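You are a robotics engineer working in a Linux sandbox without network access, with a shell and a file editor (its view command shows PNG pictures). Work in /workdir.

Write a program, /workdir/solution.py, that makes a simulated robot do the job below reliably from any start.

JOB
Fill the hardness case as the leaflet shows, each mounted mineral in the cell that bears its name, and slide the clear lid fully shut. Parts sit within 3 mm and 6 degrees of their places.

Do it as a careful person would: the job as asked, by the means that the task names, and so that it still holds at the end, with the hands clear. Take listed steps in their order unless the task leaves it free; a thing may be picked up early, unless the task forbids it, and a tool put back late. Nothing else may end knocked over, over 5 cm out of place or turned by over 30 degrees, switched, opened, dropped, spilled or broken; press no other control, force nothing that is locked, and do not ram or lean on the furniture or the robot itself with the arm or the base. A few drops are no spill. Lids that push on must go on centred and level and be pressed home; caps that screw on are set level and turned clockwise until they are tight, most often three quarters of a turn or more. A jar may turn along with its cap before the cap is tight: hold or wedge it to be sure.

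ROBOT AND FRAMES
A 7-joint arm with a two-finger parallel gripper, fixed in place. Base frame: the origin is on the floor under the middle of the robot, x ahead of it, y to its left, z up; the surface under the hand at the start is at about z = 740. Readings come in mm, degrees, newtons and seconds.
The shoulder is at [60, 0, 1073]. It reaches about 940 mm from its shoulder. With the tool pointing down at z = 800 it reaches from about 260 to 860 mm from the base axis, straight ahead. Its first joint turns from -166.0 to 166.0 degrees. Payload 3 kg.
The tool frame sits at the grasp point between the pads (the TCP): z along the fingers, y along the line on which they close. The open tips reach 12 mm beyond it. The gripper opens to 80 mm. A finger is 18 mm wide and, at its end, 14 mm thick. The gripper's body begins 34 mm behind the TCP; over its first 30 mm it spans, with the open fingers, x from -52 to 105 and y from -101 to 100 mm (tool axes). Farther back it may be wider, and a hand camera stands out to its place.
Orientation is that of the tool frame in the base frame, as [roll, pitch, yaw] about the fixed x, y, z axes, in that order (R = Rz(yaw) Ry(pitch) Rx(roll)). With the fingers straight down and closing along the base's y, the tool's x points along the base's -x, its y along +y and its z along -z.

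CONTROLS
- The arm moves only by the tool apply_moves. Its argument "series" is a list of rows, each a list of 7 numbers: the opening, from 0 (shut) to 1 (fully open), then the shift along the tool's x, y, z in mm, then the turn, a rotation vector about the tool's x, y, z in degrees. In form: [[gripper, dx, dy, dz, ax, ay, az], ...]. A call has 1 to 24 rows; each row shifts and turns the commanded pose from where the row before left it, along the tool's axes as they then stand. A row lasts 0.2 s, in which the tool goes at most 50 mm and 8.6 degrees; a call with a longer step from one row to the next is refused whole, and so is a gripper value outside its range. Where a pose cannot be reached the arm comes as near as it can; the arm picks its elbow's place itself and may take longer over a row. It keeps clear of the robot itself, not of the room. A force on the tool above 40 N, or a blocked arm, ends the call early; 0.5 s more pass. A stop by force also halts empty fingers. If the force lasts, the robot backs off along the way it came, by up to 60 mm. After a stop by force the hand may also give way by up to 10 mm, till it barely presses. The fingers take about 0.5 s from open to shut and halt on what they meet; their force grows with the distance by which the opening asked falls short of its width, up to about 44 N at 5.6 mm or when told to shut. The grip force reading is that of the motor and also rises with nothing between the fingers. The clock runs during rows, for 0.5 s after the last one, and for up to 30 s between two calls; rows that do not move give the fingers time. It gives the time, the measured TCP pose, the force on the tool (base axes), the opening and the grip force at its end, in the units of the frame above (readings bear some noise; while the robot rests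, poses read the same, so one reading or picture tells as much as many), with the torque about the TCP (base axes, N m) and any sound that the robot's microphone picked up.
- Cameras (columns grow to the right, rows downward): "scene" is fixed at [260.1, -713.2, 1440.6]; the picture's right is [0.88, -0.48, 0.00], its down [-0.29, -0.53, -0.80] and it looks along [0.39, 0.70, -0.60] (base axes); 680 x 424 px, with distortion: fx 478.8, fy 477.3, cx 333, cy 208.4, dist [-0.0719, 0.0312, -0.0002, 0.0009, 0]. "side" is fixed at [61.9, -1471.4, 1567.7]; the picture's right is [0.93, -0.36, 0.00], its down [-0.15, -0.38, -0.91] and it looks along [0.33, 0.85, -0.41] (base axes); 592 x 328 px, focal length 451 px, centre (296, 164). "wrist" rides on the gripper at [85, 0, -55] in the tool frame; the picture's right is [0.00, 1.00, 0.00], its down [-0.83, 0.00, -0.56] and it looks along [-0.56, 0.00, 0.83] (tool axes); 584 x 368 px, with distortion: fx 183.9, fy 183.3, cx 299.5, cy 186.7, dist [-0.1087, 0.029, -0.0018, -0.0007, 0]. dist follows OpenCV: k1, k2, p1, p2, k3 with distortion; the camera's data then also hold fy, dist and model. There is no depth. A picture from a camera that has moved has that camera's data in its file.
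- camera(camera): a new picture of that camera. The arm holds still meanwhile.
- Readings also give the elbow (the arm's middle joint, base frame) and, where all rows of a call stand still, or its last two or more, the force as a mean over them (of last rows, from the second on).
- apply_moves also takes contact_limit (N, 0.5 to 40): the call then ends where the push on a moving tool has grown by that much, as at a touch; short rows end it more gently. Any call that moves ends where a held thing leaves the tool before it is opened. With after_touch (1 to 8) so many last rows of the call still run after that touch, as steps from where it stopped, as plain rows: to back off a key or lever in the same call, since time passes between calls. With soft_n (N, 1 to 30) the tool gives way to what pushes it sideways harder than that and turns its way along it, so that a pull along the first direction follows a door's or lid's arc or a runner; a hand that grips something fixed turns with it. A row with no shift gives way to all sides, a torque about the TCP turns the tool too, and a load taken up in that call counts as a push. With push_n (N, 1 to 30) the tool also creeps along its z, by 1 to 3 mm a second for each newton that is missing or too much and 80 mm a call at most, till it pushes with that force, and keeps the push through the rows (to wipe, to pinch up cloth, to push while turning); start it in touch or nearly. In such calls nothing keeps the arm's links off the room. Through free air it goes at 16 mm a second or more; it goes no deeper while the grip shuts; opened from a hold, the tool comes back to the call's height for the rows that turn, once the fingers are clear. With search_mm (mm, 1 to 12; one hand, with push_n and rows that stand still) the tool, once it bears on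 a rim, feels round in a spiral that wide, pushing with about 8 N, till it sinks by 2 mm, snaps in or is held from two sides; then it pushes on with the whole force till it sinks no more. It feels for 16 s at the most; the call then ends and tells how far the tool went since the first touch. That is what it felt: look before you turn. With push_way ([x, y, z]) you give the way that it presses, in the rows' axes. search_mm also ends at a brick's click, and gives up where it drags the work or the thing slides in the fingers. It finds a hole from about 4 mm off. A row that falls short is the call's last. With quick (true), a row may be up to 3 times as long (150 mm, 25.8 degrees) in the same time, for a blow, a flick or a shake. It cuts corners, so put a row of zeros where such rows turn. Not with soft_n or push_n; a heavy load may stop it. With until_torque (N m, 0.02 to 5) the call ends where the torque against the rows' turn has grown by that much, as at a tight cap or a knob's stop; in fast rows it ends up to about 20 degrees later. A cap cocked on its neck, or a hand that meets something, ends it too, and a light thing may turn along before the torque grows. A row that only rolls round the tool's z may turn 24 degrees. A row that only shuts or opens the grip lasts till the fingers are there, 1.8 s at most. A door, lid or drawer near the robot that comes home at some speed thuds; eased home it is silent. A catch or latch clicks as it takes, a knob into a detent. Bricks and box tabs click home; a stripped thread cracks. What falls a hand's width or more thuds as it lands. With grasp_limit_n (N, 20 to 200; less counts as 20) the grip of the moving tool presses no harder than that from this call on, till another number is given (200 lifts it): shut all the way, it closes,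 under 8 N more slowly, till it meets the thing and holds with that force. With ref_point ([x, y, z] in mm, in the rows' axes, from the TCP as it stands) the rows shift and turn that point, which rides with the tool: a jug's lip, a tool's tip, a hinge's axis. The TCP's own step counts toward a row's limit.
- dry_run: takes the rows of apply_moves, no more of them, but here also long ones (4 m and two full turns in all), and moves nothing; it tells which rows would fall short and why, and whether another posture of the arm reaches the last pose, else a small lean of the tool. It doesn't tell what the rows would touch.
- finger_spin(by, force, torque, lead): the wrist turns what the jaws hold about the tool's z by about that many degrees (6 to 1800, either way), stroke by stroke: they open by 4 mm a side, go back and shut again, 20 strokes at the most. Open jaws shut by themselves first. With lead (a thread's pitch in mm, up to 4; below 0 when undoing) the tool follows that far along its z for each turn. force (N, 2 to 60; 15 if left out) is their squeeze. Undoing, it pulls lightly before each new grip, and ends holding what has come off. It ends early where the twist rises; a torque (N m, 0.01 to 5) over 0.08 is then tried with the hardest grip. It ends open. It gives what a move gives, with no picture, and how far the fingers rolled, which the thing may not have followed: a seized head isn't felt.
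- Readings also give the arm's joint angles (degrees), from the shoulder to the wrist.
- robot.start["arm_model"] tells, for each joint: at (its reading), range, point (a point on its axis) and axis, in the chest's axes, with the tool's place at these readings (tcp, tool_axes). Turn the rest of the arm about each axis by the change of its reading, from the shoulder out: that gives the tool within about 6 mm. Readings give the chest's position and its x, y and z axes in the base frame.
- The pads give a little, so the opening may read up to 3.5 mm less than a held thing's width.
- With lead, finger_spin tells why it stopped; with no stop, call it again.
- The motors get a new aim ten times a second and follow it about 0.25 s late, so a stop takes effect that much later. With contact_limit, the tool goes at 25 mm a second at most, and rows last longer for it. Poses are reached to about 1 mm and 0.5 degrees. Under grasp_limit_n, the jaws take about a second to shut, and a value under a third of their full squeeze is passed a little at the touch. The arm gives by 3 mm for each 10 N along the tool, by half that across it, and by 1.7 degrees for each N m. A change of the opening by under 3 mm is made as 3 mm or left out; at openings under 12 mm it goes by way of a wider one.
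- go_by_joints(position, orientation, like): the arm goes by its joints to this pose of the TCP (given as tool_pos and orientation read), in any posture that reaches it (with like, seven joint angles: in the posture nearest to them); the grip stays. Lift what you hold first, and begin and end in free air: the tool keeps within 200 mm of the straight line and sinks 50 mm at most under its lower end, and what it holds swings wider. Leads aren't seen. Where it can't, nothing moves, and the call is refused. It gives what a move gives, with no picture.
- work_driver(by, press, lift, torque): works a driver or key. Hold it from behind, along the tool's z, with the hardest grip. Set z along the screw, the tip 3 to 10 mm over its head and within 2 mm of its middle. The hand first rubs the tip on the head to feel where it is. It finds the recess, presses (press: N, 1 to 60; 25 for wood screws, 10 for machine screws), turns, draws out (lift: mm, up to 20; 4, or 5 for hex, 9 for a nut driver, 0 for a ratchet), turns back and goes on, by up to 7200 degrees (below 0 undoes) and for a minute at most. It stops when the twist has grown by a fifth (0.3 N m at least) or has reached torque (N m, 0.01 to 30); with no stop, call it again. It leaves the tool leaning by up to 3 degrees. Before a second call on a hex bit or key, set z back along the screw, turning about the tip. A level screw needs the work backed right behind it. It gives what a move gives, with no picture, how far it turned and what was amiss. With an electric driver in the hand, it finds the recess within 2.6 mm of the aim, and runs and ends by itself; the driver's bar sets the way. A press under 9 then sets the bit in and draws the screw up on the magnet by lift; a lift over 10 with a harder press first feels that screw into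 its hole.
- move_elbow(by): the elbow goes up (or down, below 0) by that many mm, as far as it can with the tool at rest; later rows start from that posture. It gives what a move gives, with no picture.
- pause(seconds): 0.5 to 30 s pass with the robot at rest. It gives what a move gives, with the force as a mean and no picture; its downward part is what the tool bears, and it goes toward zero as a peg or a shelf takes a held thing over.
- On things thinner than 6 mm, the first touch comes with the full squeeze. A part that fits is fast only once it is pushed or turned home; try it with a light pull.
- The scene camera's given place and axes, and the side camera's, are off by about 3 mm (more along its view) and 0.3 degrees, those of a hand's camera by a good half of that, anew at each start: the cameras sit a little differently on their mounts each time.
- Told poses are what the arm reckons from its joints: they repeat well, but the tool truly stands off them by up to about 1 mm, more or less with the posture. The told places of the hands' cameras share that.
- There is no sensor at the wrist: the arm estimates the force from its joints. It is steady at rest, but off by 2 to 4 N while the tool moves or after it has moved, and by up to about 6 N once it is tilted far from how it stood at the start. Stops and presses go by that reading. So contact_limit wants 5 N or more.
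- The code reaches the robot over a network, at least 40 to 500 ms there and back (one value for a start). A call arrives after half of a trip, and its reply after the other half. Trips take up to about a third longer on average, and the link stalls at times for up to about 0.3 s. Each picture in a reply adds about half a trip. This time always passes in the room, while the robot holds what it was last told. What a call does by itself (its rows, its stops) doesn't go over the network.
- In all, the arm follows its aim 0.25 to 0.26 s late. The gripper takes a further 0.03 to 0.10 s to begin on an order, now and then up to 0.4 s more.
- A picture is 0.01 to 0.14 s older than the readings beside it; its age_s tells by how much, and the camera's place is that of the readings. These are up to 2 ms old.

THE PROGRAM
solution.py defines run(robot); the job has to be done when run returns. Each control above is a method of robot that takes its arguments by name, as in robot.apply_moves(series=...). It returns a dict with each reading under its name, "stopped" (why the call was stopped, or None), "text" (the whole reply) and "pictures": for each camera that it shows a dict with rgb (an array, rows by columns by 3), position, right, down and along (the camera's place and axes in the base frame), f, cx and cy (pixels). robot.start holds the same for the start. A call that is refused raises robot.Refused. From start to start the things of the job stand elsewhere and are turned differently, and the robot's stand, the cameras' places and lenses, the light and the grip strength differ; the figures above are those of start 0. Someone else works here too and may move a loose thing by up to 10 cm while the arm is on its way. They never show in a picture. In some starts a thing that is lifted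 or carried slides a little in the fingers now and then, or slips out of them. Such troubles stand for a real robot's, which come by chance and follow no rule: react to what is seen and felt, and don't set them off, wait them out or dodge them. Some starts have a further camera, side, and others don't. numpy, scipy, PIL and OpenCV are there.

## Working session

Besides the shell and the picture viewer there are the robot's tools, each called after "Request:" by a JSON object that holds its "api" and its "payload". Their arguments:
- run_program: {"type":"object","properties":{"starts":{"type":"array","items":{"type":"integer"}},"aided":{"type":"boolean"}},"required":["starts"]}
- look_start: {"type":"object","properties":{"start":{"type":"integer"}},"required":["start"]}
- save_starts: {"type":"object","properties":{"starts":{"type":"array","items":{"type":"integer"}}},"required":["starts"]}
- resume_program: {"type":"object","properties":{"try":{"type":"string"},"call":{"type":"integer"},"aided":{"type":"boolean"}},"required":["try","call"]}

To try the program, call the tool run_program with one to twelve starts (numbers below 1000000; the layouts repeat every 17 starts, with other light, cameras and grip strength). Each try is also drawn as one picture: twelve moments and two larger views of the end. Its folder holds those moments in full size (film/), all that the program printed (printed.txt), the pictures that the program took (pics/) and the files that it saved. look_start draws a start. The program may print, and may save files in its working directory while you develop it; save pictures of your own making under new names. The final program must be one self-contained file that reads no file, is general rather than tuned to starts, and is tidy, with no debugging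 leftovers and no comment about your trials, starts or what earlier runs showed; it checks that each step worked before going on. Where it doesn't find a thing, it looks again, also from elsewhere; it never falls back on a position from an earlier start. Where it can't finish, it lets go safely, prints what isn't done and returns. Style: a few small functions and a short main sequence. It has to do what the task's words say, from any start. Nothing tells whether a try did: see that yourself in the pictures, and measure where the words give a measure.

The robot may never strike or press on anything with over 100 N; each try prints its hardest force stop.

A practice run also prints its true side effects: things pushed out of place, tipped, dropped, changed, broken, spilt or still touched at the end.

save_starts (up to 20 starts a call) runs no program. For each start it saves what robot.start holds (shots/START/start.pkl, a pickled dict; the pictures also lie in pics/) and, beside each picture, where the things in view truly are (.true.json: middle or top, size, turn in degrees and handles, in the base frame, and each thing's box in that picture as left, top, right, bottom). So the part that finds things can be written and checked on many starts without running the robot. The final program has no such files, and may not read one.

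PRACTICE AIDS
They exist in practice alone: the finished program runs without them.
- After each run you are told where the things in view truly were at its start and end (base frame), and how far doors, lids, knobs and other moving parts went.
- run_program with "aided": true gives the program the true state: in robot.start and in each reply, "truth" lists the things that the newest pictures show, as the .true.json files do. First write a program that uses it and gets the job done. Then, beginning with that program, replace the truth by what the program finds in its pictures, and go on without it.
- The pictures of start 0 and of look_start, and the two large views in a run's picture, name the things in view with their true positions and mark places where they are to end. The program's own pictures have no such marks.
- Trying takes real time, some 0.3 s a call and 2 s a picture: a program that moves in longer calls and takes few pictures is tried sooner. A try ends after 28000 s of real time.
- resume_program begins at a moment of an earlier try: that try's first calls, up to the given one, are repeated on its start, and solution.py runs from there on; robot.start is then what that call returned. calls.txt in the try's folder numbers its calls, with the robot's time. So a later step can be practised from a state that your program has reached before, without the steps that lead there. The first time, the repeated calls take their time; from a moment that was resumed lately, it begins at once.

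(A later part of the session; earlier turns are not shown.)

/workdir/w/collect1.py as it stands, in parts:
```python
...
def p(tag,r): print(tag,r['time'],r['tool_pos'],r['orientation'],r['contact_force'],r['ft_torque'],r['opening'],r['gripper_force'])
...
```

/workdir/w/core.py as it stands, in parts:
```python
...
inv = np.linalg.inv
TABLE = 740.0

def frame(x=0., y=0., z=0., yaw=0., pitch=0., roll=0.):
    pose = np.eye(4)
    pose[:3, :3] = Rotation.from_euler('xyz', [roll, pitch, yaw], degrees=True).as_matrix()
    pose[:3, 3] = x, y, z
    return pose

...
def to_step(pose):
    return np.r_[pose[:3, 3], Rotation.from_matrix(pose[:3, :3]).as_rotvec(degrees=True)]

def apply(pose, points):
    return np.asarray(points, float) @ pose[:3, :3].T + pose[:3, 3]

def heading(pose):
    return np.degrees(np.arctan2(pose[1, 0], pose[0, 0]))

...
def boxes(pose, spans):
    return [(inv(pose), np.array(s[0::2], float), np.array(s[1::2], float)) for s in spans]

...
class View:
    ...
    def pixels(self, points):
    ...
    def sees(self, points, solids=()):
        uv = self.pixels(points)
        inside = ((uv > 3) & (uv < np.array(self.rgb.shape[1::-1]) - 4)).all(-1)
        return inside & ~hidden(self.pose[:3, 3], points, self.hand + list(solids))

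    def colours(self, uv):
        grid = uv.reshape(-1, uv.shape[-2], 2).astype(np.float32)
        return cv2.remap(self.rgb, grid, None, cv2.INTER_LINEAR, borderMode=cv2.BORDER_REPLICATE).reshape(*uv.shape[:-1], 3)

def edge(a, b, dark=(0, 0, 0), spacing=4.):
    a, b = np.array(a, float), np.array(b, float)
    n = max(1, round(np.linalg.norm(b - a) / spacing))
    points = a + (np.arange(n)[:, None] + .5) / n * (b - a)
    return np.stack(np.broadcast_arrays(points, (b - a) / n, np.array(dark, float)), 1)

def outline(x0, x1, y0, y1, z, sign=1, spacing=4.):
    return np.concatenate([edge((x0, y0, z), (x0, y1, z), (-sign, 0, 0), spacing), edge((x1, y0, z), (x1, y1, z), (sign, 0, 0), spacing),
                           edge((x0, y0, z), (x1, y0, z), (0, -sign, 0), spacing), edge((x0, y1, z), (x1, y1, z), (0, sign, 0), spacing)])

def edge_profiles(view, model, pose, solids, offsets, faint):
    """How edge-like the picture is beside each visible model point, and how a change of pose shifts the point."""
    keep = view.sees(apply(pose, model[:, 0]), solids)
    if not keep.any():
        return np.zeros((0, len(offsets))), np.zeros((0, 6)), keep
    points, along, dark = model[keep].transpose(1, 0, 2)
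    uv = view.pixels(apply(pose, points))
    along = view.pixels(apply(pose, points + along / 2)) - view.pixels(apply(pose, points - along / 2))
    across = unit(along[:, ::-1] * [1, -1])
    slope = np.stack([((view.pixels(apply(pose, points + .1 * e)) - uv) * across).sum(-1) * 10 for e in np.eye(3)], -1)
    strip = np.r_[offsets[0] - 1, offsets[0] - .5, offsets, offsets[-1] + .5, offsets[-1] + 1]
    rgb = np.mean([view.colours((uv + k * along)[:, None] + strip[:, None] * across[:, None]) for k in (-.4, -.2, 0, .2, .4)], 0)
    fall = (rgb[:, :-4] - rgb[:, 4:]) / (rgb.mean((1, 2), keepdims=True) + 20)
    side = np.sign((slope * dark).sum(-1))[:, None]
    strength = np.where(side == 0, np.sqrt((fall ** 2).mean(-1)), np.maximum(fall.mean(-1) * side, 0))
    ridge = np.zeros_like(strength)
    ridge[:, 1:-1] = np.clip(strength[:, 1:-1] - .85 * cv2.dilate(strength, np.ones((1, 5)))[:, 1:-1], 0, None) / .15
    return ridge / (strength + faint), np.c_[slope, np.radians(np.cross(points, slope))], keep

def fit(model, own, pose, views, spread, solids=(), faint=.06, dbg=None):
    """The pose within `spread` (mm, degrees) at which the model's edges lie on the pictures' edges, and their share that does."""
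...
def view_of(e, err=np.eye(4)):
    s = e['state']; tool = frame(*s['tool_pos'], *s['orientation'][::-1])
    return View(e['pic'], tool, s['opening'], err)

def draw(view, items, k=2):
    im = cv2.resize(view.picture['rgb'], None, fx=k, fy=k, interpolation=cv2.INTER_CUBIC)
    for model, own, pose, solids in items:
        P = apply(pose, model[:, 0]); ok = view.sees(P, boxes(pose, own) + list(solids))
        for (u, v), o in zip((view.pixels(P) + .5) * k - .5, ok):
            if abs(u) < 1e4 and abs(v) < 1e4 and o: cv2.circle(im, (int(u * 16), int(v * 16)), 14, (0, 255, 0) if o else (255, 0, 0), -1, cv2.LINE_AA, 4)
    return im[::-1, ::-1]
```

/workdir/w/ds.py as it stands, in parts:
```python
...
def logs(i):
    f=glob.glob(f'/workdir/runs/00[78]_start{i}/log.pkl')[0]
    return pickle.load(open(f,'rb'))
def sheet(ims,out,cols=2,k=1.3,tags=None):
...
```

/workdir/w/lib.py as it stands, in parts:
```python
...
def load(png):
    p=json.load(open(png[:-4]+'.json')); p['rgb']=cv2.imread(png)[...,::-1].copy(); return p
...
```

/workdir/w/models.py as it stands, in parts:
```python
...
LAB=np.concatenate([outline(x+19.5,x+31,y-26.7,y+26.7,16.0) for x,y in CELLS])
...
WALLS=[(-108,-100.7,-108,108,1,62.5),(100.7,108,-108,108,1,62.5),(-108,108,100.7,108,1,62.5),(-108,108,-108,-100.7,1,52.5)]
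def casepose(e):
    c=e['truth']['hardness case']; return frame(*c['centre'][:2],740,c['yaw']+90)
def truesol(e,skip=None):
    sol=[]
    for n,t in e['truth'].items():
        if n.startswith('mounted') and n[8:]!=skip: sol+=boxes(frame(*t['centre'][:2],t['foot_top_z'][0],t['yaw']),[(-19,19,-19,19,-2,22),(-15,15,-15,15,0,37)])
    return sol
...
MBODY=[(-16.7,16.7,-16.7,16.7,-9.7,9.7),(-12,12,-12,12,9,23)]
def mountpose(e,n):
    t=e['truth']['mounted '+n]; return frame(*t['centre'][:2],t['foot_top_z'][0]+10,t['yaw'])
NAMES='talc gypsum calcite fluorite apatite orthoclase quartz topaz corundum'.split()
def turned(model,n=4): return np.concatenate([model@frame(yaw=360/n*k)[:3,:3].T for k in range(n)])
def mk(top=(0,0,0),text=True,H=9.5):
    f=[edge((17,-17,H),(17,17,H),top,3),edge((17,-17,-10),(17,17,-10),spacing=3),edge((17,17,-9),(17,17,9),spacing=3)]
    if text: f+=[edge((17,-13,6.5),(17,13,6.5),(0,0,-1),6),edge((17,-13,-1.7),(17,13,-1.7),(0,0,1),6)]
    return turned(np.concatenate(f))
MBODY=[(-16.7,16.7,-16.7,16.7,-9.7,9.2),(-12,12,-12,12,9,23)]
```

```bash
cd /workdir/w; cat >> core.py <<'E'

GREY, WOOD = np.array([1, 1, 1]) / 3, np.array([1.5, 0, -1.5])

def scan(views, model, z, area, yaws, channel=GREY, solids=(), res=2., faint=.04, count=1, apart=30):
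    """The best places on a level plane for a flat model, as (score, pose)."""
    xs, ys = np.arange(area[0], area[1], res), np.arange(area[2], area[3], res)
    grid = np.stack(np.meshgrid(xs, ys, [z + model[0, 0, 2]], indexing='ij'), -1)[:, :, 0]
    falls, seen = np.zeros((2, len(xs), len(ys)), np.float32), 0
    for view in views:
        rgb = view.colours(view.pixels(grid))
        level = cv2.GaussianBlur(rgb @ channel, (0, 0), .7)
        fall = -np.array(np.gradient(level)) / (cv2.blur(rgb.mean(-1), (5, 5)) + 20)
        visible = cv2.resize(view.sees(grid[::3, ::3], solids).astype(np.uint8), level.shape[::-1])
        falls += fall / (np.hypot(*fall) + faint) * visible
        seen = seen + visible
    falls /= np.maximum(seen, 1)
    half = int(np.linalg.norm(model[:, 0, :2], axis=1).max() / res) + 2
    scores = []
    for yaw in yaws:
        points, _, dark = (model @ frame(yaw=yaw)[:3, :3].T).transpose(1, 0, 2)
        kernel = np.zeros((2 * half + 1, 2 * half + 1, 2), np.float32)
        np.add.at(kernel, tuple(np.rint(points[:, :2] / res + half).astype(int).T), dark[:, :2] / len(model))
        scores.append(sum(cv2.filter2D(falls[k], -1, kernel[..., k], borderType=cv2.BORDER_CONSTANT) for k in (0, 1)))
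    best, which, found = np.max(scores, 0), np.argmax(scores, 0), []
    for _ in range(count):
        i, j = np.unravel_index(best.argmax(), best.shape)
        found.append((best[i, j], frame(xs[i], ys[j], z, yaws[which[i, j]])))
        cv2.circle(best, (int(j), int(i)), int(apart / res), -1, -1)
    return found
E
cat > t9.py <<'E'
from models import *; from ds import *; import time
ERR=pickle.load(open('err.pkl','rb'))
np.set_printoptions(suppress=True,linewidth=200)
TOP=outline(-17,17,-17,17,9.5,spacing=2)
for i in range(17):
    L=logs(i); es=[e for e in L if e['tag'] in('min0','min1')]; vs=[view_of(e,ERR[i]) for e in es]
    t=time.time(); o=view_of(L[0],ERR[i])
    c=scan([o],LAB,740,(400,900,-350,300),np.arange(-30,31,3),count=2)
    T=casepose(L[0]); print(i,'case',[(round(float(s),2),np.round(to_step(inv(T)@P)[[0,1,5]]).tolist()) for s,P in c],end=' ')
    b=scan(vs,outline(-122.5,122.5,-127.5,127.5,12,0)[:0] if 0 else np.concatenate([outline(-125,125,-130,130,12,1),outline(-120,120,-125,125,12,-1)]),740,(400,900,-50,600),np.arange(-30,31,2),WOOD,count=1)
    tb=es[0]['truth']['mineral board']; T=frame(*tb['centre'][:2],740,tb['yaw']+90); print('board',[(round(float(s),2),np.round(to_step(inv(T)@P)[[0,1,5]]).tolist()) for s,P in b],round(time.time()-t,1))
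    sol=boxes(casepose(es[0]),[(-112,112,-112,112,0,64)])
    c=scan(vs,TOP,750,(420,900,20,580),np.arange(0,90,7.5),solids=sol,res=1.5,count=14)+scan(vs,TOP,759,(420,900,20,580),np.arange(0,90,7.5),solids=sol,res=1.5,count=14)
    c.sort(key=lambda a:-a[0]); keep=[]
    for s,P in c:
        if all(np.linalg.norm((P-Q)[:2,3])>30 for _,Q in keep): keep.append((s,P))
    out=[]
    for s,P in keep[:13]:
        d={n:(mountpose(es[-1],n)-P)[:3,3] for n in NAMES}; n=min(d,key=lambda n:np.linalg.norm(d[n]))
        out.append('%.2f:%s'%(s,(n[:3]+('' if np.linalg.norm(d[n])<4 else '~%.0f'%np.linalg.norm(d[n]))) if np.linalg.norm(d[n])<25 else '---'))
    print('   ',' '.join(out),round(time.time()-t,1))
E
python t9.py
```

```text
0 case [(0.76, [-2.0, 2.0, 1.0]), (0.67, [-60.0, 1.0, 1.0])] board [(0.36, [-4.0, 8.0, 0.0])] 0.6
    0.72:ort 0.71:cal 0.68:gyp 0.68:qua 0.62:top 0.61:cor 0.57:tal 0.55:apa 0.48:flu~16 0.37:--- 0.34:--- 0.30:--- 0.28:--- 1.0
1 case [(0.81, [-0.0, 1.0, -1.0]), (0.57, [-1.0, -31.0, -1.0])] board [(0.37, [-4.0, 8.0, 0.0])] 0.6
    0.81:top 0.77:gyp 0.77:cal 0.72:ort 0.70:apa 0.59:cor 0.51:tal~13 0.50:qua 0.49:flu 0.38:--- 0.36:--- 0.34:--- 0.33:--- 1.0
2 case [(0.76, [1.0, -0.0, 1.0]), (0.56, [0.0, 30.0, 1.0])] board [(0.34, [-4.0, 8.0, 0.0])] 0.7
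    0.68:cal 0.64:ort 0.63:top 0.57:gyp 0.57:tal 0.50:flu 0.49:qua 0.44:cor 0.39:apa~18 0.28:--- 0.28:--- 0.27:--- 0.25:--- 1.1
3 case [(0.77, [-1.0, 1.0, 0.0]), (0.56, [55.0, 1.0, 0.0])] board [(0.33, [-4.0, -4.0, 0.0])] 0.6
    0.77:cal 0.72:ort 0.68:gyp 0.65:cor 0.59:top 0.58:apa 0.57:tal 0.46:flu 0.38:--- 0.37:--- 0.35:--- 0.34:--- 0.33:qua~12 1.0
4 case [(0.75, [-0.0, 0.0, -1.0]), (0.53, [-1.0, -34.0, -1.0])] board [(0.33, [-4.0, -6.0, 0.0])] 0.6
    0.78:ort 0.73:top 0.72:apa 0.65:cal 0.57:qua 0.57:gyp~12 0.54:cor 0.53:tal 0.48:flu 0.45:--- 0.38:--- 0.37:--- 0.36:--- 1.0
5 case [(0.78, [-1.0, 1.0, 1.0]), (0.64, [57.0, -0.0, 1.0])] board [(0.36, [-4.0, -6.0, 0.0])] 0.6
    0.78:cal 0.73:top 0.71:ort 0.65:tal 0.63:gyp 0.63:apa 0.55:cor 0.53:flu 0.48:qua 0.36:--- 0.31:--- 0.29:--- 0.28:--- 0.9
6 case [(0.76, [-0.0, 1.0, -2.0]), (0.69, [-58.0, -1.0, 1.0])] board [(0.33, [-4.0, -6.0, 0.0])] 0.6
    0.74:top 0.72:apa 0.72:cal 0.69:gyp 0.65:ort 0.65:tal 0.55:cor 0.47:flu 0.39:--- 0.38:qua 0.36:--- 0.31:--- 0.27:--- 0.9
7 case [(0.82, [1.0, -0.0, -0.0]), (0.57, [59.0, -0.0, -0.0])] board [(0.34, [-2.0, -5.0, 0.0])] 0.5
    0.75:qua 0.74:cal 0.74:top 0.72:ort 0.70:gyp 0.62:tal 0.58:apa 0.51:cor 0.47:flu 0.35:--- 0.33:--- 0.33:--- 0.30:--- 0.9
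8 case [(0.79, [0.0, 0.0, -1.0]), (0.64, [58.0, 0.0, -1.0])] board [(0.33, [-4.0, -6.0, 0.0])] 0.5
    0.82:ort 0.78:cor 0.77:cal 0.73:gyp 0.65:top 0.58:tal 0.55:apa~12 0.52:flu 0.52:qua 0.34:--- 0.29:--- 0.29:--- 0.27:--- 0.9
9 case [(0.75, [1.0, -1.0, -1.0]), (0.56, [59.0, -1.0, -1.0])] board [(0.34, [-4.0, -6.0, 0.0])] 0.5
    0.75:top 0.70:cal 0.70:ort 0.69:gyp 0.65:apa 0.61:cor 0.60:tal 0.43:flu 0.42:qua~13 0.34:--- 0.32:--- 0.31:--- 0.30:--- 0.9
10 case [(0.7, [1.0, -3.0, 1.0]), (0.56, [-0.0, 27.0, 1.0])] board [(0.27, [-5.0, 5.0, -1.0])] 0.6
    0.73:cal 0.67:ort 0.67:top 0.65:apa 0.58:cor 0.56:gyp 0.52:qua 0.45:tal 0.38:flu~15 0.32:--- 0.30:--- 0.27:--- 0.25:--- 0.9
11 case [(0.73, [0.0, -1.0, 2.0]), (0.58, [58.0, 1.0, 2.0])] board [(0.35, [-2.0, -6.0, 0.0])] 0.6
    0.74:gyp 0.73:ort 0.69:cor 0.67:apa 0.60:flu 0.58:top 0.58:tal 0.54:cal 0.50:qua 0.38:--- 0.33:--- 0.32:--- 0.28:--- 0.9
12 case [(0.77, [1.0, 1.0, 2.0]), (0.58, [59.0, 2.0, -1.0])] board [(0.35, [-2.0, -6.0, 0.0])] 0.5
    0.77:gyp 0.75:flu 0.74:top 0.73:ort 0.71:cal 0.66:apa 0.57:cor 0.51:tal 0.44:qua 0.37:--- 0.33:--- 0.30:--- 0.28:--- 0.9
13 case [(0.77, [-0.0, -1.0, -1.0]), (0.69, [-58.0, 0.0, -1.0])] board [(0.32, [-2.0, -6.0, 0.0])] 0.5
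    0.73:gyp 0.71:cal 0.69:cor 0.69:apa 0.66:top 0.56:flu 0.54:ort 0.47:tal~13 0.45:qua 0.31:--- 0.30:--- 0.30:--- 0.30:--- 0.9
14 case [(0.74, [2.0, -0.0, -1.0]), (0.65, [-58.0, 0.0, -1.0])] board [(0.33, [-4.0, 6.0, 0.0])] 0.6
    0.73:cal 0.73:ort 0.68:gyp 0.59:apa 0.57:tal 0.54:flu~14 0.54:cor 0.52:top 0.44:qua 0.38:--- 0.27:--- 0.27:--- 0.25:--- 0.9
15 case [(0.77, [1.0, -0.0, 0.0]), (0.63, [59.0, -1.0, 0.0])] board [(0.35, [-4.0, -6.0, 0.0])] 0.6
    0.79:gyp 0.74:cal 0.68:ort 0.59:top 0.57:apa 0.54:flu 0.54:qua~18 0.48:cor 0.46:tal 0.35:--- 0.34:--- 0.33:--- 0.31:--- 1.0
16 case [(0.71, [-0.0, 1.0, -1.0]), (0.53, [-1.0, 35.0, -1.0])] board [(0.31, [-4.0, 6.0, 0.0])] 0.6
    0.79:cal 0.75:ort 0.72:flu 0.70:tal 0.69:gyp 0.67:top 0.65:cor 0.57:apa 0.45:qua 0.38:--- 0.30:--- 0.27:--- 0.27:--- 1.0
```

```bash
cd /workdir/w; cat >> models.py <<'E'
MOUNT=mk((1,0,0))
def tint(views,pose,solids=()):
    ring=np.array([(r*np.cos(a),r*np.sin(a),15) for r in(2,4.5,7) for a in np.arange(0,6.28,.52)])
    corners=np.array([(x*a,y*b,9.5) for x in(-1,1) for y in(-1,1) for a,b in((14,14),(14.5,11),(11,14.5))])
    out=[]
    for v in views:
        A,B=apply(pose,ring),apply(pose,corners); ok=v.sees(B,boxes(pose,MBODY)+list(solids))
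        if v.sees(A,solids).all() and ok.sum()>3:
            out.append(np.log((np.median(v.colours(v.pixels(A)),0)+5)/(np.median(v.colours(v.pixels(B[ok])),0)+5)))
    return np.mean(out,0) if out else None
E
cat > t10.py <<'E'
from models import *; from ds import *; import time
ERR=pickle.load(open('err.pkl','rb'))
np.set_printoptions(suppress=True,linewidth=200)
C={n:[] for n in NAMES}; S=[]
for i in range(17):
    for e in logs(i):
        if e['tag'] in('min0','min1','full0') or e['tag'][:5]=='hover':
            v=view_of(e,ERR[i])
            for n in NAMES:
                T=mountpose(e,n); d=T[:3,3]-v.pose[:3,3]
                if np.hypot(*d[:2])>-d[2]*1.1 or e['truth']['mounted '+n]['tilt']>2: continue
                sol=truesol(e,n)+boxes(casepose(e),WALLS); dd={}
                P,s=fit(MOUNT,MBODY,T,[v],[4,4,.1,.1,.1,5],sol,dbg=dd)
                if s>0 and len(dd['res'])>50:
                    c=tint([v],P,sol); S.append(s)
                    if c is not None: C[n].append(c)
print(np.percentile(S,[0,1,5,50,95]))
F=lambda c:np.stack([c[...,0]-c[...,1],c[...,2]-c[...,1],c[...,1]],-1)
for n in NAMES: c=F(np.array(C[n])); print(n,len(c),np.round(c.mean(0),2),np.round(c.std(0),2),np.round(c.min(0),2),np.round(c.max(0),2))
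E
python t10.py
```

```text
[0.55408985 0.57339378 0.60062934 0.67289788 0.73160764]
talc 42 [-0.13 -0.16 -0.19] [0.02 0.02 0.09] [-0.16 -0.19 -0.43] [-0.09 -0.11 -0.01]
gypsum 55 [ 0.01 -0.   -0.09] [0.01 0.01 0.07] [-0.01 -0.03 -0.32] [0.02 0.03 0.09]
calcite 48 [ 0.4  -0.77 -0.45] [0.03 0.05 0.07] [ 0.35 -0.89 -0.62] [ 0.49 -0.63 -0.31]
fluorite 52 [ 0.32  0.69 -1.15] [0.05 0.08 0.15] [ 0.19  0.5  -1.48] [ 0.41  0.84 -0.69]
apatite 54 [-0.74  0.08 -0.54] [0.05 0.01 0.08] [-0.92  0.04 -0.7 ] [-0.6   0.12 -0.32]
orthoclase 56 [ 0.28 -0.06 -0.42] [0.02 0.01 0.07] [ 0.23 -0.09 -0.55] [ 0.32 -0.03 -0.19]
quartz 58 [ 0.13 -0.11 -0.88] [0.01 0.02 0.12] [ 0.09 -0.14 -1.11] [ 0.15 -0.06 -0.61]
topaz 68 [ 0.09 -0.74 -0.15] [0.01 0.1  0.13] [ 0.06 -0.9  -0.62] [ 0.13 -0.45  0.22]
corundum 64 [ 0.88  0.22 -1.3 ] [0.07 0.03 0.09] [ 0.69  0.14 -1.53] [ 1.01  0.28 -1.08]
```

```bash
cd /workdir/w; cat > t11.py <<'E'
from models import *; from ds import *
ERR=pickle.load(open('err.pkl','rb'))
ims=[];tg=[]
for i in (0,3,7,10,13,14):
    for e in logs(i):
        if e['tag'][:3]=='lid':
            v=view_of(e,ERR[i]); l=e['truth']['sliding lid']; T=frame(*l['centre'][:2],761,l['yaw'])
            X,Y=np.meshgrid(np.arange(150,-150,-.8),np.arange(150,-150,-.8),indexing='ij')
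            W=apply(T,np.stack([X,Y,X*0],-1)); im=v.colours(v.pixels(W)); m=np.median(im)
            im=((im-m)*2.5+128)*v.sees(W)[...,None]; ims.append(im); tg.append('%d %s t%d'%(i,e['tag'],l['tilt']))
sheet(ims,'a.png',5,1,tg)
E
python t11.py
```

```text
(no output)
```

View /workdir/w/a.png

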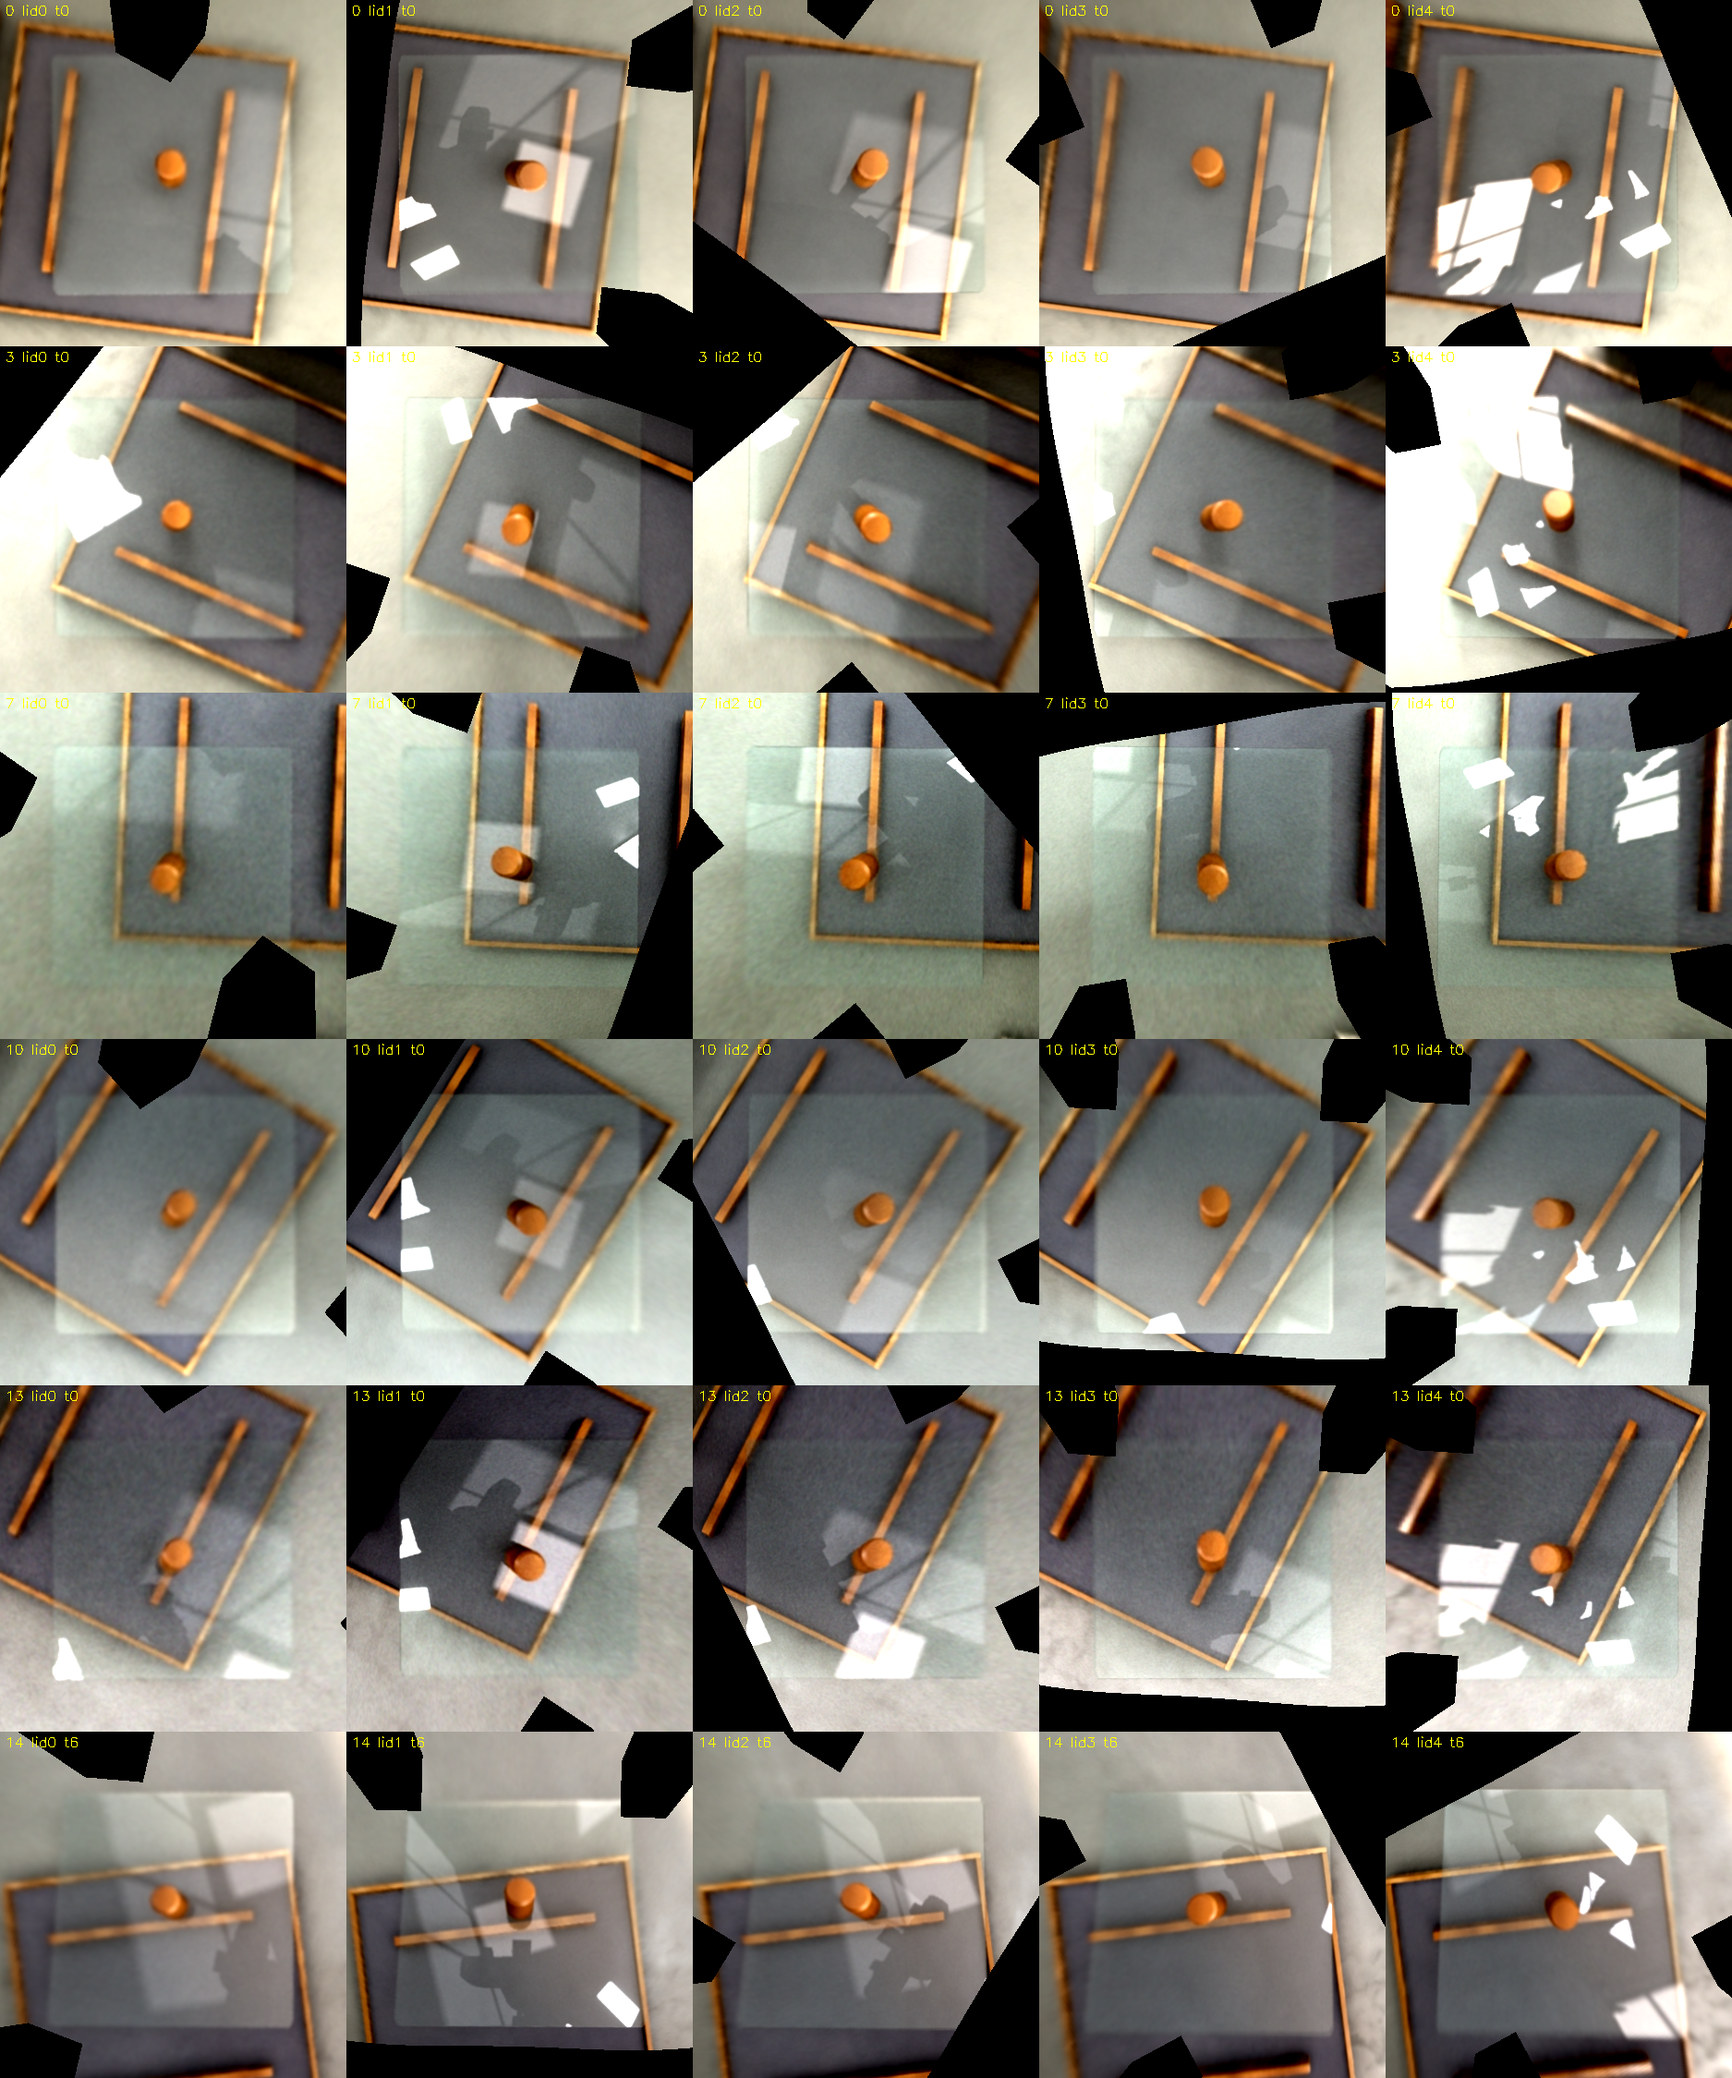

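```bash
cd /workdir/w; python - <<'E'
s=open('core.py').read()
s=s.replace("GREY, WOOD = np.array([1, 1, 1]) / 3, np.array([1.5, 0, -1.5])\n","")
s=s.replace("TABLE = 740.0\n","TABLE = 740.0\nGREY, WOOD, GREEN = np.array([[1 / 3, 1 / 3, 1 / 3], [1.5, 0, -1.5], [-1, 2, -1]])\n")
s=s.replace("def edge(a, b, dark=(0, 0, 0), spacing=4.):","def edge(a, b, dark=(0, 0, 0), spacing=4., channel=GREY):")
s=s.replace("(b - a) / n, np.array(dark, float)), 1)","(b - a) / n, np.array(dark, float), channel), 1)")
a=s.index("def outline"); b=s.index("def edge_profiles")
s=s[:a]+'''def outline(x0, x1, y0, y1, z, sign=1, spacing=4., channel=GREY):
    return np.concatenate([edge((x, y0, z), (x, y1, z), (out, 0, 0), spacing, channel) for x, out in ((x0, -sign), (x1, sign))] +
                          [edge((x0, y, z), (x1, y, z), (0, out, 0), spacing, channel) for y, out in ((y0, -sign), (y1, sign))])

def all_round(model, times):
    return np.concatenate([np.concatenate([model[:, :3] @ frame(yaw=360 * k / times)[:3, :3].T, model[:, 3:]], 1) for k in range(times)])

'''+s[b:]
s=s.replace("points, along, dark = model[keep]","points, along, dark, channel = model[keep]")
s=s.replace("np.maximum(fall.mean(-1) * side, 0)","np.maximum((fall * channel[:, None]).sum(-1) * side, 0)")
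s=s.replace("def scan(views, model, z, area, yaws, channel=GREY, solids","def scan(views, model, z, area, yaws, solids").replace("rgb @ channel, (0, 0), .7","rgb @ model[0, 3], (0, 0), .7")
s=s.replace("points, _, dark = (model @","points, _, dark, _ = (model @")
open('core.py','w').write(s)
s=open('models.py').read()
s=s.replace("def turned(model,n=4): return np.concatenate([model@frame(yaw=360/n*k)[:3,:3].T for k in range(n)])","def turned(m): return all_round(m,4)")
s+='''
ring=lambda z:all_round(edge((12,-1.5,z),(12,1.5,z),(1,0,0),3,WOOD),24)
KNOB=np.concatenate([ring(20),ring(0)])
KBODY=[(-8.3,8.3,-8.3,8.3,0,19.5),(-11,11,-4,4,0,19.5),(-4,4,-11,11,0,19.5)]
PANE=outline(-103.75,103.75,-103.75,103.75,0,1,10,GREEN)
'''
open('models.py','w').write(s)
E
cat > t12.py <<'E'
from models import *; from ds import *; import time
ERR=pickle.load(open('err.pkl','rb'))
np.set_printoptions(suppress=True,linewidth=200)
ims=[]
for i in range(17):
    L=logs(i); es=[e for e in L if e['tag'][:3]=='lid']; vs=[view_of(e,ERR[i]) for e in es]; o=view_of(L[0],ERR[i])
    l=es[1]['truth']['sliding lid']; T=frame(*l['centre'][:2],761,l['yaw']); t=time.time()
    sol=boxes(casepose(es[0]),[(-112,112,-112,112,0,64)])
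    c=scan([o,vs[0]],ring(20),758,(350,900,-650,-100),[0],sol,count=3,faint=.15)
    print(i,'t%d'%l['tilt'],[(round(float(s),2),np.round((P-T)[:2,3]).tolist()) for s,P in c],end=' ')
    use=vs[1:4]
    K,s=fit(KNOB,KBODY,c[0][1]@frame(z=3),use,[8,8,8,.1,.1,.1],sol,faint=.15); print('knob',np.round((K-T)[:3,3],1),round(s,2))
    r=[]
    for y in range(0,90,9):
        P,s=fit(PANE,[],K@frame(yaw=y),use,[1,1,1,7,7,6],sol,faint=.03); r.append((s,y,P))
    r.sort(key=lambda a:-a[0]); dy=lambda P:(heading(P)-l['yaw']+45)%90-45
    P,s=fit(np.concatenate([PANE,KNOB]),KBODY,r[0][2],use,[2,2,2,2,2,2],sol,faint=.03)
    print('    ',[(round(float(s),2),round(float(dy(P)),1),round(float(np.degrees(np.arccos(P[2,2]))),1)) for s,y,P in r[:5]],np.round((P-T)[:3,3],1),round(dy(P),1),round(np.degrees(np.arccos(P[2,2])),1),round(time.time()-t,1))
    if i in(1,3,13,14): ims.append(draw(use[1],[(np.concatenate([PANE,KNOB]),KBODY,P,sol)])[80:,150:1050])
sheet(ims,'a.png',2,1)
E
python t12.py
```

```text
0 t0 [(0.5, [-1.0, 2.0]), (0.25, [231.0, 158.0]), (0.23, [99.0, 170.0])] knob [-0.4  0.8 -2.1] 0.74
     [(0.41, 0.5, 0.3), (0.41, 0.5, 0.3), (0.26, -0.3, 0.2), (0.1, -13.2, 7.4), (0.07, -22.5, 7.2)] [-0.6  0.9 -1.2] 0.5 0.3 0.3
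1 t7 [(0.56, [0.0, 1.0]), (0.17, [204.0, -43.0]), (0.16, [162.0, -3.0])] knob [-0.9  0.8 -3.3] 0.6
     [(0.41, 0.4, 7.4), (0.41, 0.5, 7.4), (0.1, 6.6, 7.2), (0.09, -10.3, 1.6), (0.08, -19.0, 4.7)] [ 1.1  1.1 -1.8] 0.4 7.3 0.3
2 t6 [(0.45, [-1.0, 2.0]), (0.23, [-69.0, 254.0]), (0.18, [101.0, 256.0])] knob [ 0.2  0.2 -4.1] 0.62
     [(0.36, 0.2, 6.0), (0.36, 0.2, 5.9), (0.17, -3.0, 5.8), (0.1, -13.8, 7.4), (0.09, 17.2, 3.6)] [ 0.5  1.6 -3. ] 0.1 5.7 0.3
3 t0 [(0.57, [-1.0, 3.0]), (0.25, [335.0, 129.0]), (0.18, [259.0, 179.0])] knob [ 0.5  1.9 -2. ] 0.72
     [(0.37, -0.5, 0.1), (0.37, -0.5, 0.1), (0.17, -3.0, 3.3), (0.1, 12.1, 5.2), (0.08, -16.3, 2.3)] [ 0.3  2.  -1.1] -0.5 0.3 0.3
4 t0 [(0.53, [-1.0, -1.0]), (0.21, [-63.0, 213.0]), (0.19, [153.0, 149.0])] knob [-0.8  0.2 -1.8] 0.71
     [(0.32, -0.2, 0.2), (0.32, -0.1, 0.2), (0.14, 6.6, 3.0), (0.13, 30.8, 6.6), (0.12, -29.6, 2.7)] [-0.9  0.4 -0.8] -0.2 0.2 0.3
5 t0 [(0.48, [0.0, 0.0]), (0.23, [126.0, 138.0]), (0.22, [82.0, 220.0])] knob [-0.7 -0.2 -1.7] 0.67
     [(0.32, -0.1, 0.5), (0.32, 0.4, 0.3), (0.28, -0.6, 0.7), (0.1, -12.2, 2.7), (0.1, 16.1, 3.6)] [-0.8 -0.  -1.1] -0.1 0.5 0.3
6 t0 [(0.55, [1.0, 0.0]), (0.21, [191.0, 112.0]), (0.17, [-161.0, -294.0])] knob [ 0.4  0.3 -1.9] 0.7
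     [(0.4, 0.3, 0.1), (0.4, 0.3, 0.2), (0.18, -3.1, 3.6), (0.08, -13.1, 4.2), (0.07, 21.9, 8.0)] [ 0.3  0.5 -1.2] 0.3 0.3 0.3
7 t0 [(0.48, [1.0, -2.0]), (0.26, [147.0, 244.0]), (0.2, [191.0, 236.0])] knob [ 0.9 -1.1 -1.9] 0.68
     [(0.39, -0.6, 0.2), (0.38, -0.6, 0.2), (0.16, 6.5, 4.9), (0.11, -40.9, 6.2), (0.11, -13.5, 5.0)] [ 0.8 -1.  -1. ] -0.7 0.1 0.3
8 t0 [(0.59, [0.0, 0.0]), (0.19, [162.0, 86.0]), (0.19, [120.0, -8.0])] knob [ 0.1  0.2 -2.2] 0.73
     [(0.39, 0.0, 0.3), (0.38, 0.0, 0.3), (0.16, 4.0, 3.2), (0.15, -9.5, 7.3), (0.12, -26.8, 5.2)] [-0.1  0.2 -1.3] -0.1 0.2 0.3
9 t0 [(0.51, [-1.0, 2.0]), (0.28, [109.0, 112.0]), (0.22, [-223.0, -300.0])] knob [ 0.6  0.3 -1.6] 0.67
     [(0.45, 0.6, 0.1), (0.45, 0.5, 0.1), (0.14, -4.9, 5.4), (0.13, 7.1, 5.7), (0.08, 38.9, 8.1)] [ 0.4  0.4 -0.7] 0.5 0.2 0.3
10 t0 [(0.46, [-2.0, -2.0]), (0.25, [80.0, 218.0]), (0.22, [198.0, 218.0])] knob [-0.2 -1.4 -2.7] 0.67
     [(0.37, -0.1, 0.1), (0.37, 0.0, 0.2), (0.33, -0.5, 0.1), (0.11, -14.6, 7.6), (0.1, -31.5, 3.1)] [-0.5 -1.3 -1.3] -0.1 0.2 0.3
11 t0 [(0.55, [-1.0, 0.0]), (0.26, [231.0, 174.0]), (0.24, [129.0, 178.0])] knob [ 0.7  0.2 -2.1] 0.72
     [(0.43, 0.0, 0.3), (0.43, 0.0, 0.3), (0.15, 4.4, 3.9), (0.14, -7.2, 6.5), (0.11, 16.9, 2.7)] [ 0.5  0.5 -0.9] 0.0 0.4 0.3
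12 t6 [(0.53, [1.0, 0.0]), (0.26, [241.0, 192.0]), (0.18, [141.0, 240.0])] knob [ 0.5 -0.3 -2.7] 0.68
     [(0.44, -0.3, 5.7), (0.44, -0.2, 5.6), (0.12, -7.0, 4.9), (0.11, 8.9, 5.1), (0.08, -14.8, 8.2)] [ 0.2  1.2 -1.4] -0.2 5.5 0.3
13 t0 [(0.5, [-1.0, 0.0]), (0.23, [151.0, 230.0]), (0.22, [-25.0, 210.0])] knob [-0.2  0.4 -2. ] 0.69
     [(0.33, 0.2, 0.3), (0.33, -0.1, 0.3), (0.15, -6.8, 2.6), (0.13, 10.1, 3.4), (0.13, -20.3, 5.4)] [-0.4  0.5 -1.2] -0.1 0.2 0.3
14 t6 [(0.49, [-2.0, 0.0]), (0.21, [134.0, 264.0]), (0.17, [102.0, 260.0])] knob [ 0.2 -0.9 -3.5] 0.65
     [(0.39, -0.2, 5.4), (0.39, -0.2, 5.4), (0.12, -7.2, 1.3), (0.08, -16.5, 6.3), (0.08, 10.3, 6.3)] [ 0.4  0.9 -2.2] -0.2 5.4 0.3
15 t6 [(0.51, [-2.0, 0.0]), (0.2, [-254.0, -252.0]), (0.17, [134.0, 190.0])] knob [-0.6 -1.2 -3.4] 0.68
     [(0.43, 0.4, 5.8), (0.42, 0.5, 5.8), (0.14, -4.4, 6.6), (0.11, 11.0, 5.9), (0.07, -35.4, 5.6)] [-0.6  0.5 -2. ] 0.4 5.6 0.3
16 t6 [(0.53, [-2.0, -1.0]), (0.21, [144.0, 229.0]), (0.17, [-32.0, 231.0])] knob [-0.5 -1.2 -3.7] 0.66
     [(0.4, -0.5, 5.6), (0.4, -0.4, 5.6), (0.19, -2.5, 4.7), (0.09, -15.1, 7.1), (0.07, 9.0, 5.6)] [-0.5  0.4 -2.2] -0.5 5.4 0.3
```

View /workdir/w/a.png

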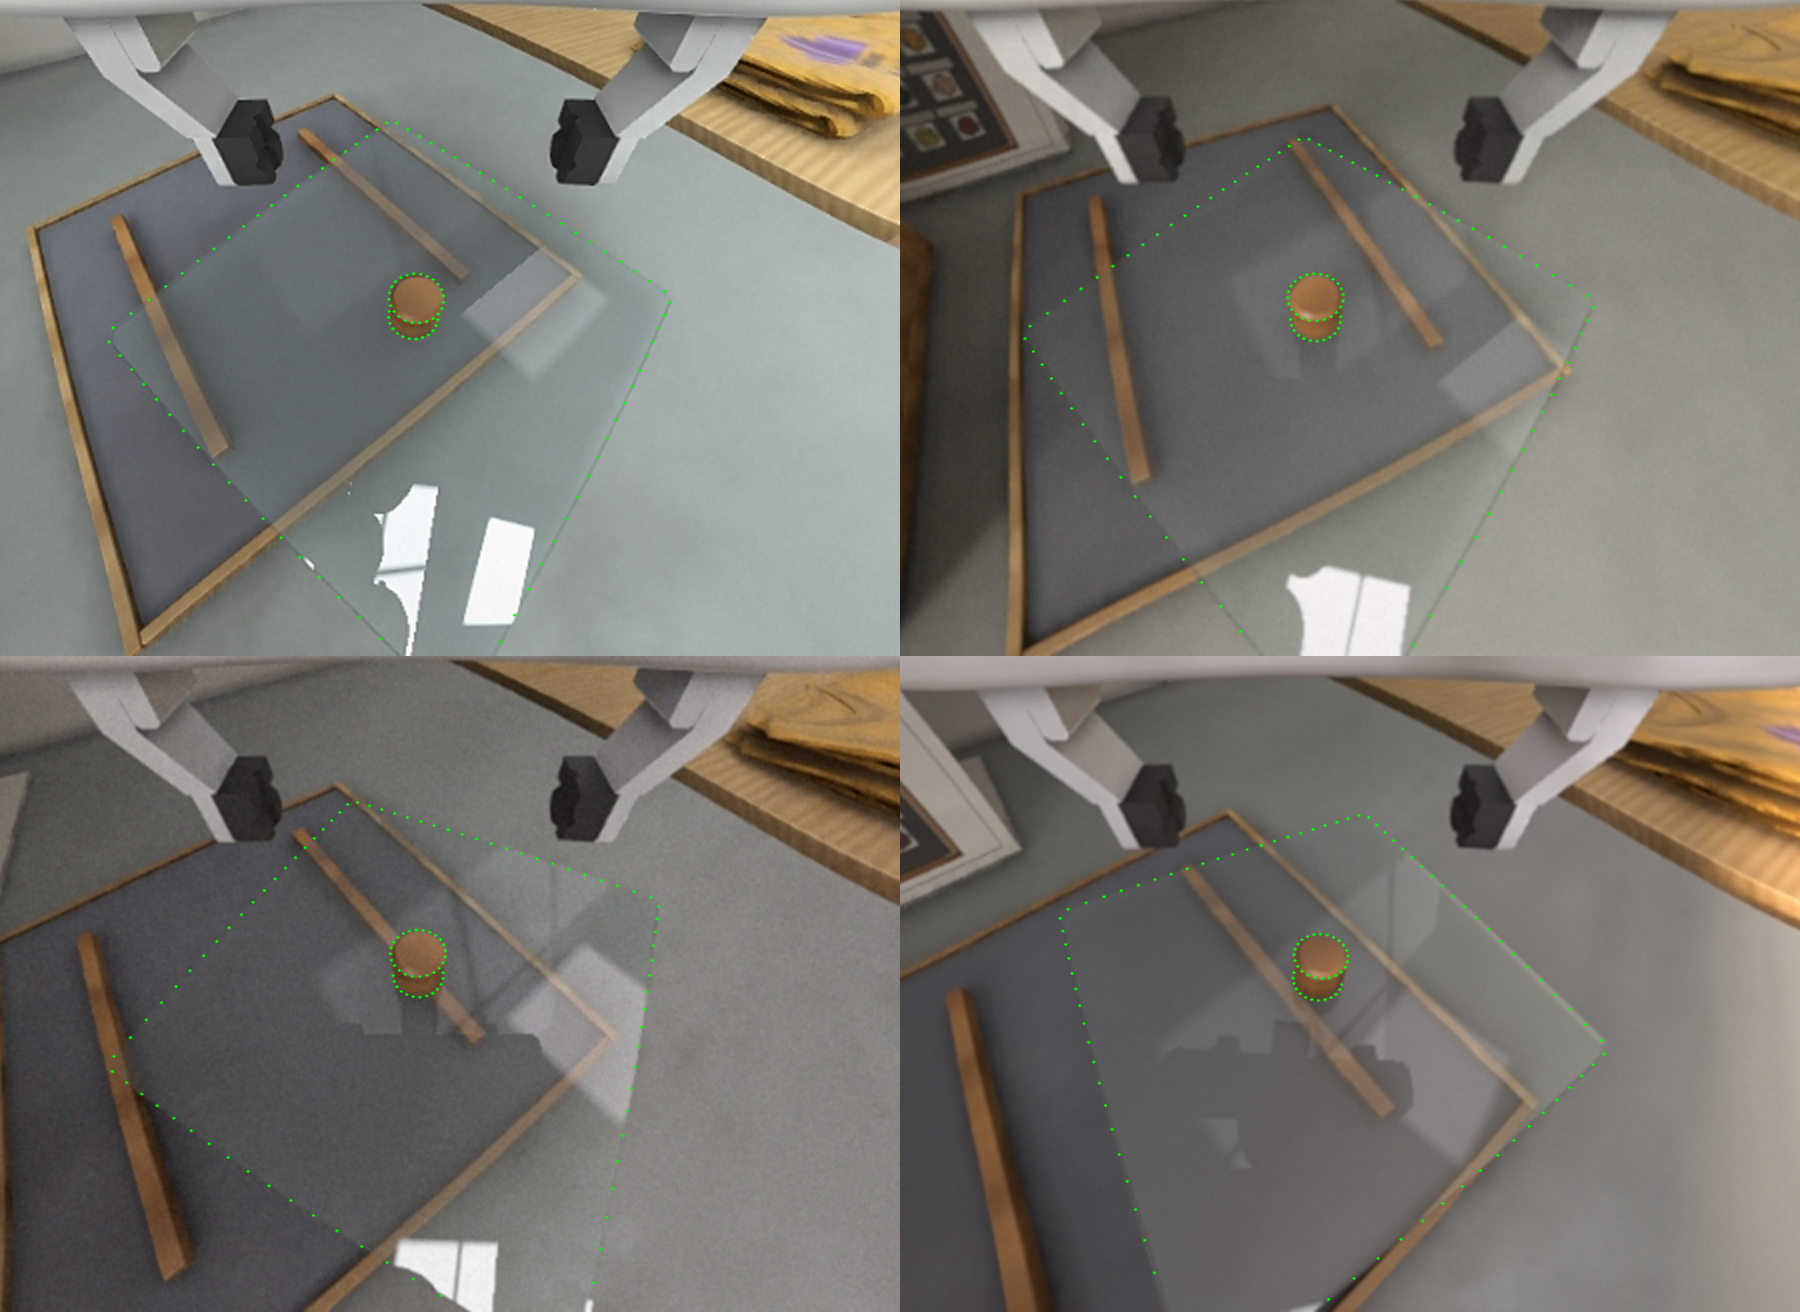

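```bash
cd /workdir/w; cat > t13.py <<'E'
from models import *; from ds import *; import time
ERR=pickle.load(open('err.pkl','rb'))
out=[]
for i in range(17):
    L=logs(i); es=[e for e in L if e['tag'][:3]=='lid' or e['tag'][:6]=='corner'][1:]; vs=[view_of(e,ERR[i]) for e in es]
    l=es[1]['truth']['sliding lid']; T=frame(*l['centre'][:2],760,l['yaw']); sol=boxes(casepose(es[0]),[(-112,112,-112,112,0,64)])
    P,s=fit(PANE,[],T,vs,[2,2,2,7,7,2],sol,faint=.03); P,s=fit(PANE,[],P,vs,[2,2,2,1,1,1],sol,faint=.03)
    print(i,np.round(to_step(inv(T)@P),1),round(s,2))
    out.append((i,vs,P,sol))
pickle.dump(out,open('lidfits.pkl','wb'))
E
python t13.py; cat > t14.py <<'E'
from models import *; from ds import *
F=pickle.load(open('lidfits.pkl','rb'))
g=np.arange(-18,8,.25); X,Y=np.meshgrid(g,g,indexing='ij')
ins=(X<-3)&(Y<-3); outs=(X>3)|(Y>3)
acc={};pats=[]
for i,vs,P,sol in F:
    for v in vs:
        for sx in(-1,1):
            for sy in(-1,1):
                W=apply(P,np.stack([sx*(104+X),sy*(103.5+Y),X*0],-1))
                if not v.sees(W[::8,::8],sol).all(): continue
                c=v.colours(v.pixels(W)); d=c[ins].mean(0)-c[outs].mean(0); p=(c-c[outs].mean(0))@d/(d@d)
                nz=p[ins].var()+p[outs].var()
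                pats.append((nz,i,sx,sy,p))
pats.sort(key=lambda a:a[0]); print(len(pats),[round(float(p[0])**.5,2) for p in pats[::15]])
ims=[sum(p[4]/(p[0]+.003) for p in pats if p[2:4]==s)/sum(1/(p[0]+.003) for p in pats if p[2:4]==s)*200+25 for s in((1,1),(1,-1),(-1,1),(-1,-1))]
tg=['++','+-','-+','--']
ims+=[p[4]*200+25 for p in pats[:20]]; tg+=[p[1:4] for p in pats[:20]]
sheet(ims,'a.png',6,2.8,tg)
E
python t14.py
```

```text
0 [-0.4  1.1  0.4  0.1 -0.2  0.4] 0.42
1 [ 1.4  0.8 -0.1 -1.3 -7.   0.4] 0.41
2 [ 0.7  1.2 -1.5  5.3 -2.5  0.3] 0.34
3 [ 1.4 -1.3  0.4  0.2  0.  -0.6] 0.38
4 [-0.5  0.8  0.8 -0.1  0.2 -0.2] 0.32
5 [ 0.7 -0.2  0.1  0.5  0.3 -0.1] 0.32
6 [ 0.1 -0.9  0.2 -0.   0.1  0.3] 0.36
7 [-0.6  0.9  0.5  0.1 -0.1 -0.6] 0.38
8 [-0.5 -0.2  0.3 -0.  -0.2 -0.1] 0.37
9 [-0.1 -0.7  0.7 -0.1 -0.   0.6] 0.43
10 [-0.9 -0.8  0.4 -0.3  0.1 -0.2] 0.37
11 [-0.6 -0.4  0.6 -0.2 -0.  -0.1] 0.37
12 [-0.6  1.2  0.   3.7  4.2 -0.1] 0.4
13 [0.2 0.5 0.4 0.  0.  0.1] 0.31
14 [-1.   0.3 -0.6 -0.6  5.3 -0.1] 0.38
15 [-0.2 -0.6 -0.2 -3.4  4.4  0.4] 0.41
16 [-0.2  0.3 -0.7  5.6  0.6 -0.4] 0.4
328 [0.09, 0.15, 0.22, 0.25, 0.28, 0.32, 0.36, 0.39, 0.44, 0.48, 0.51, 0.55, 0.58, 0.63, 0.7, 0.78, 0.84, 0.93, 1.04, 1.2, 1.6, 2.75]
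```

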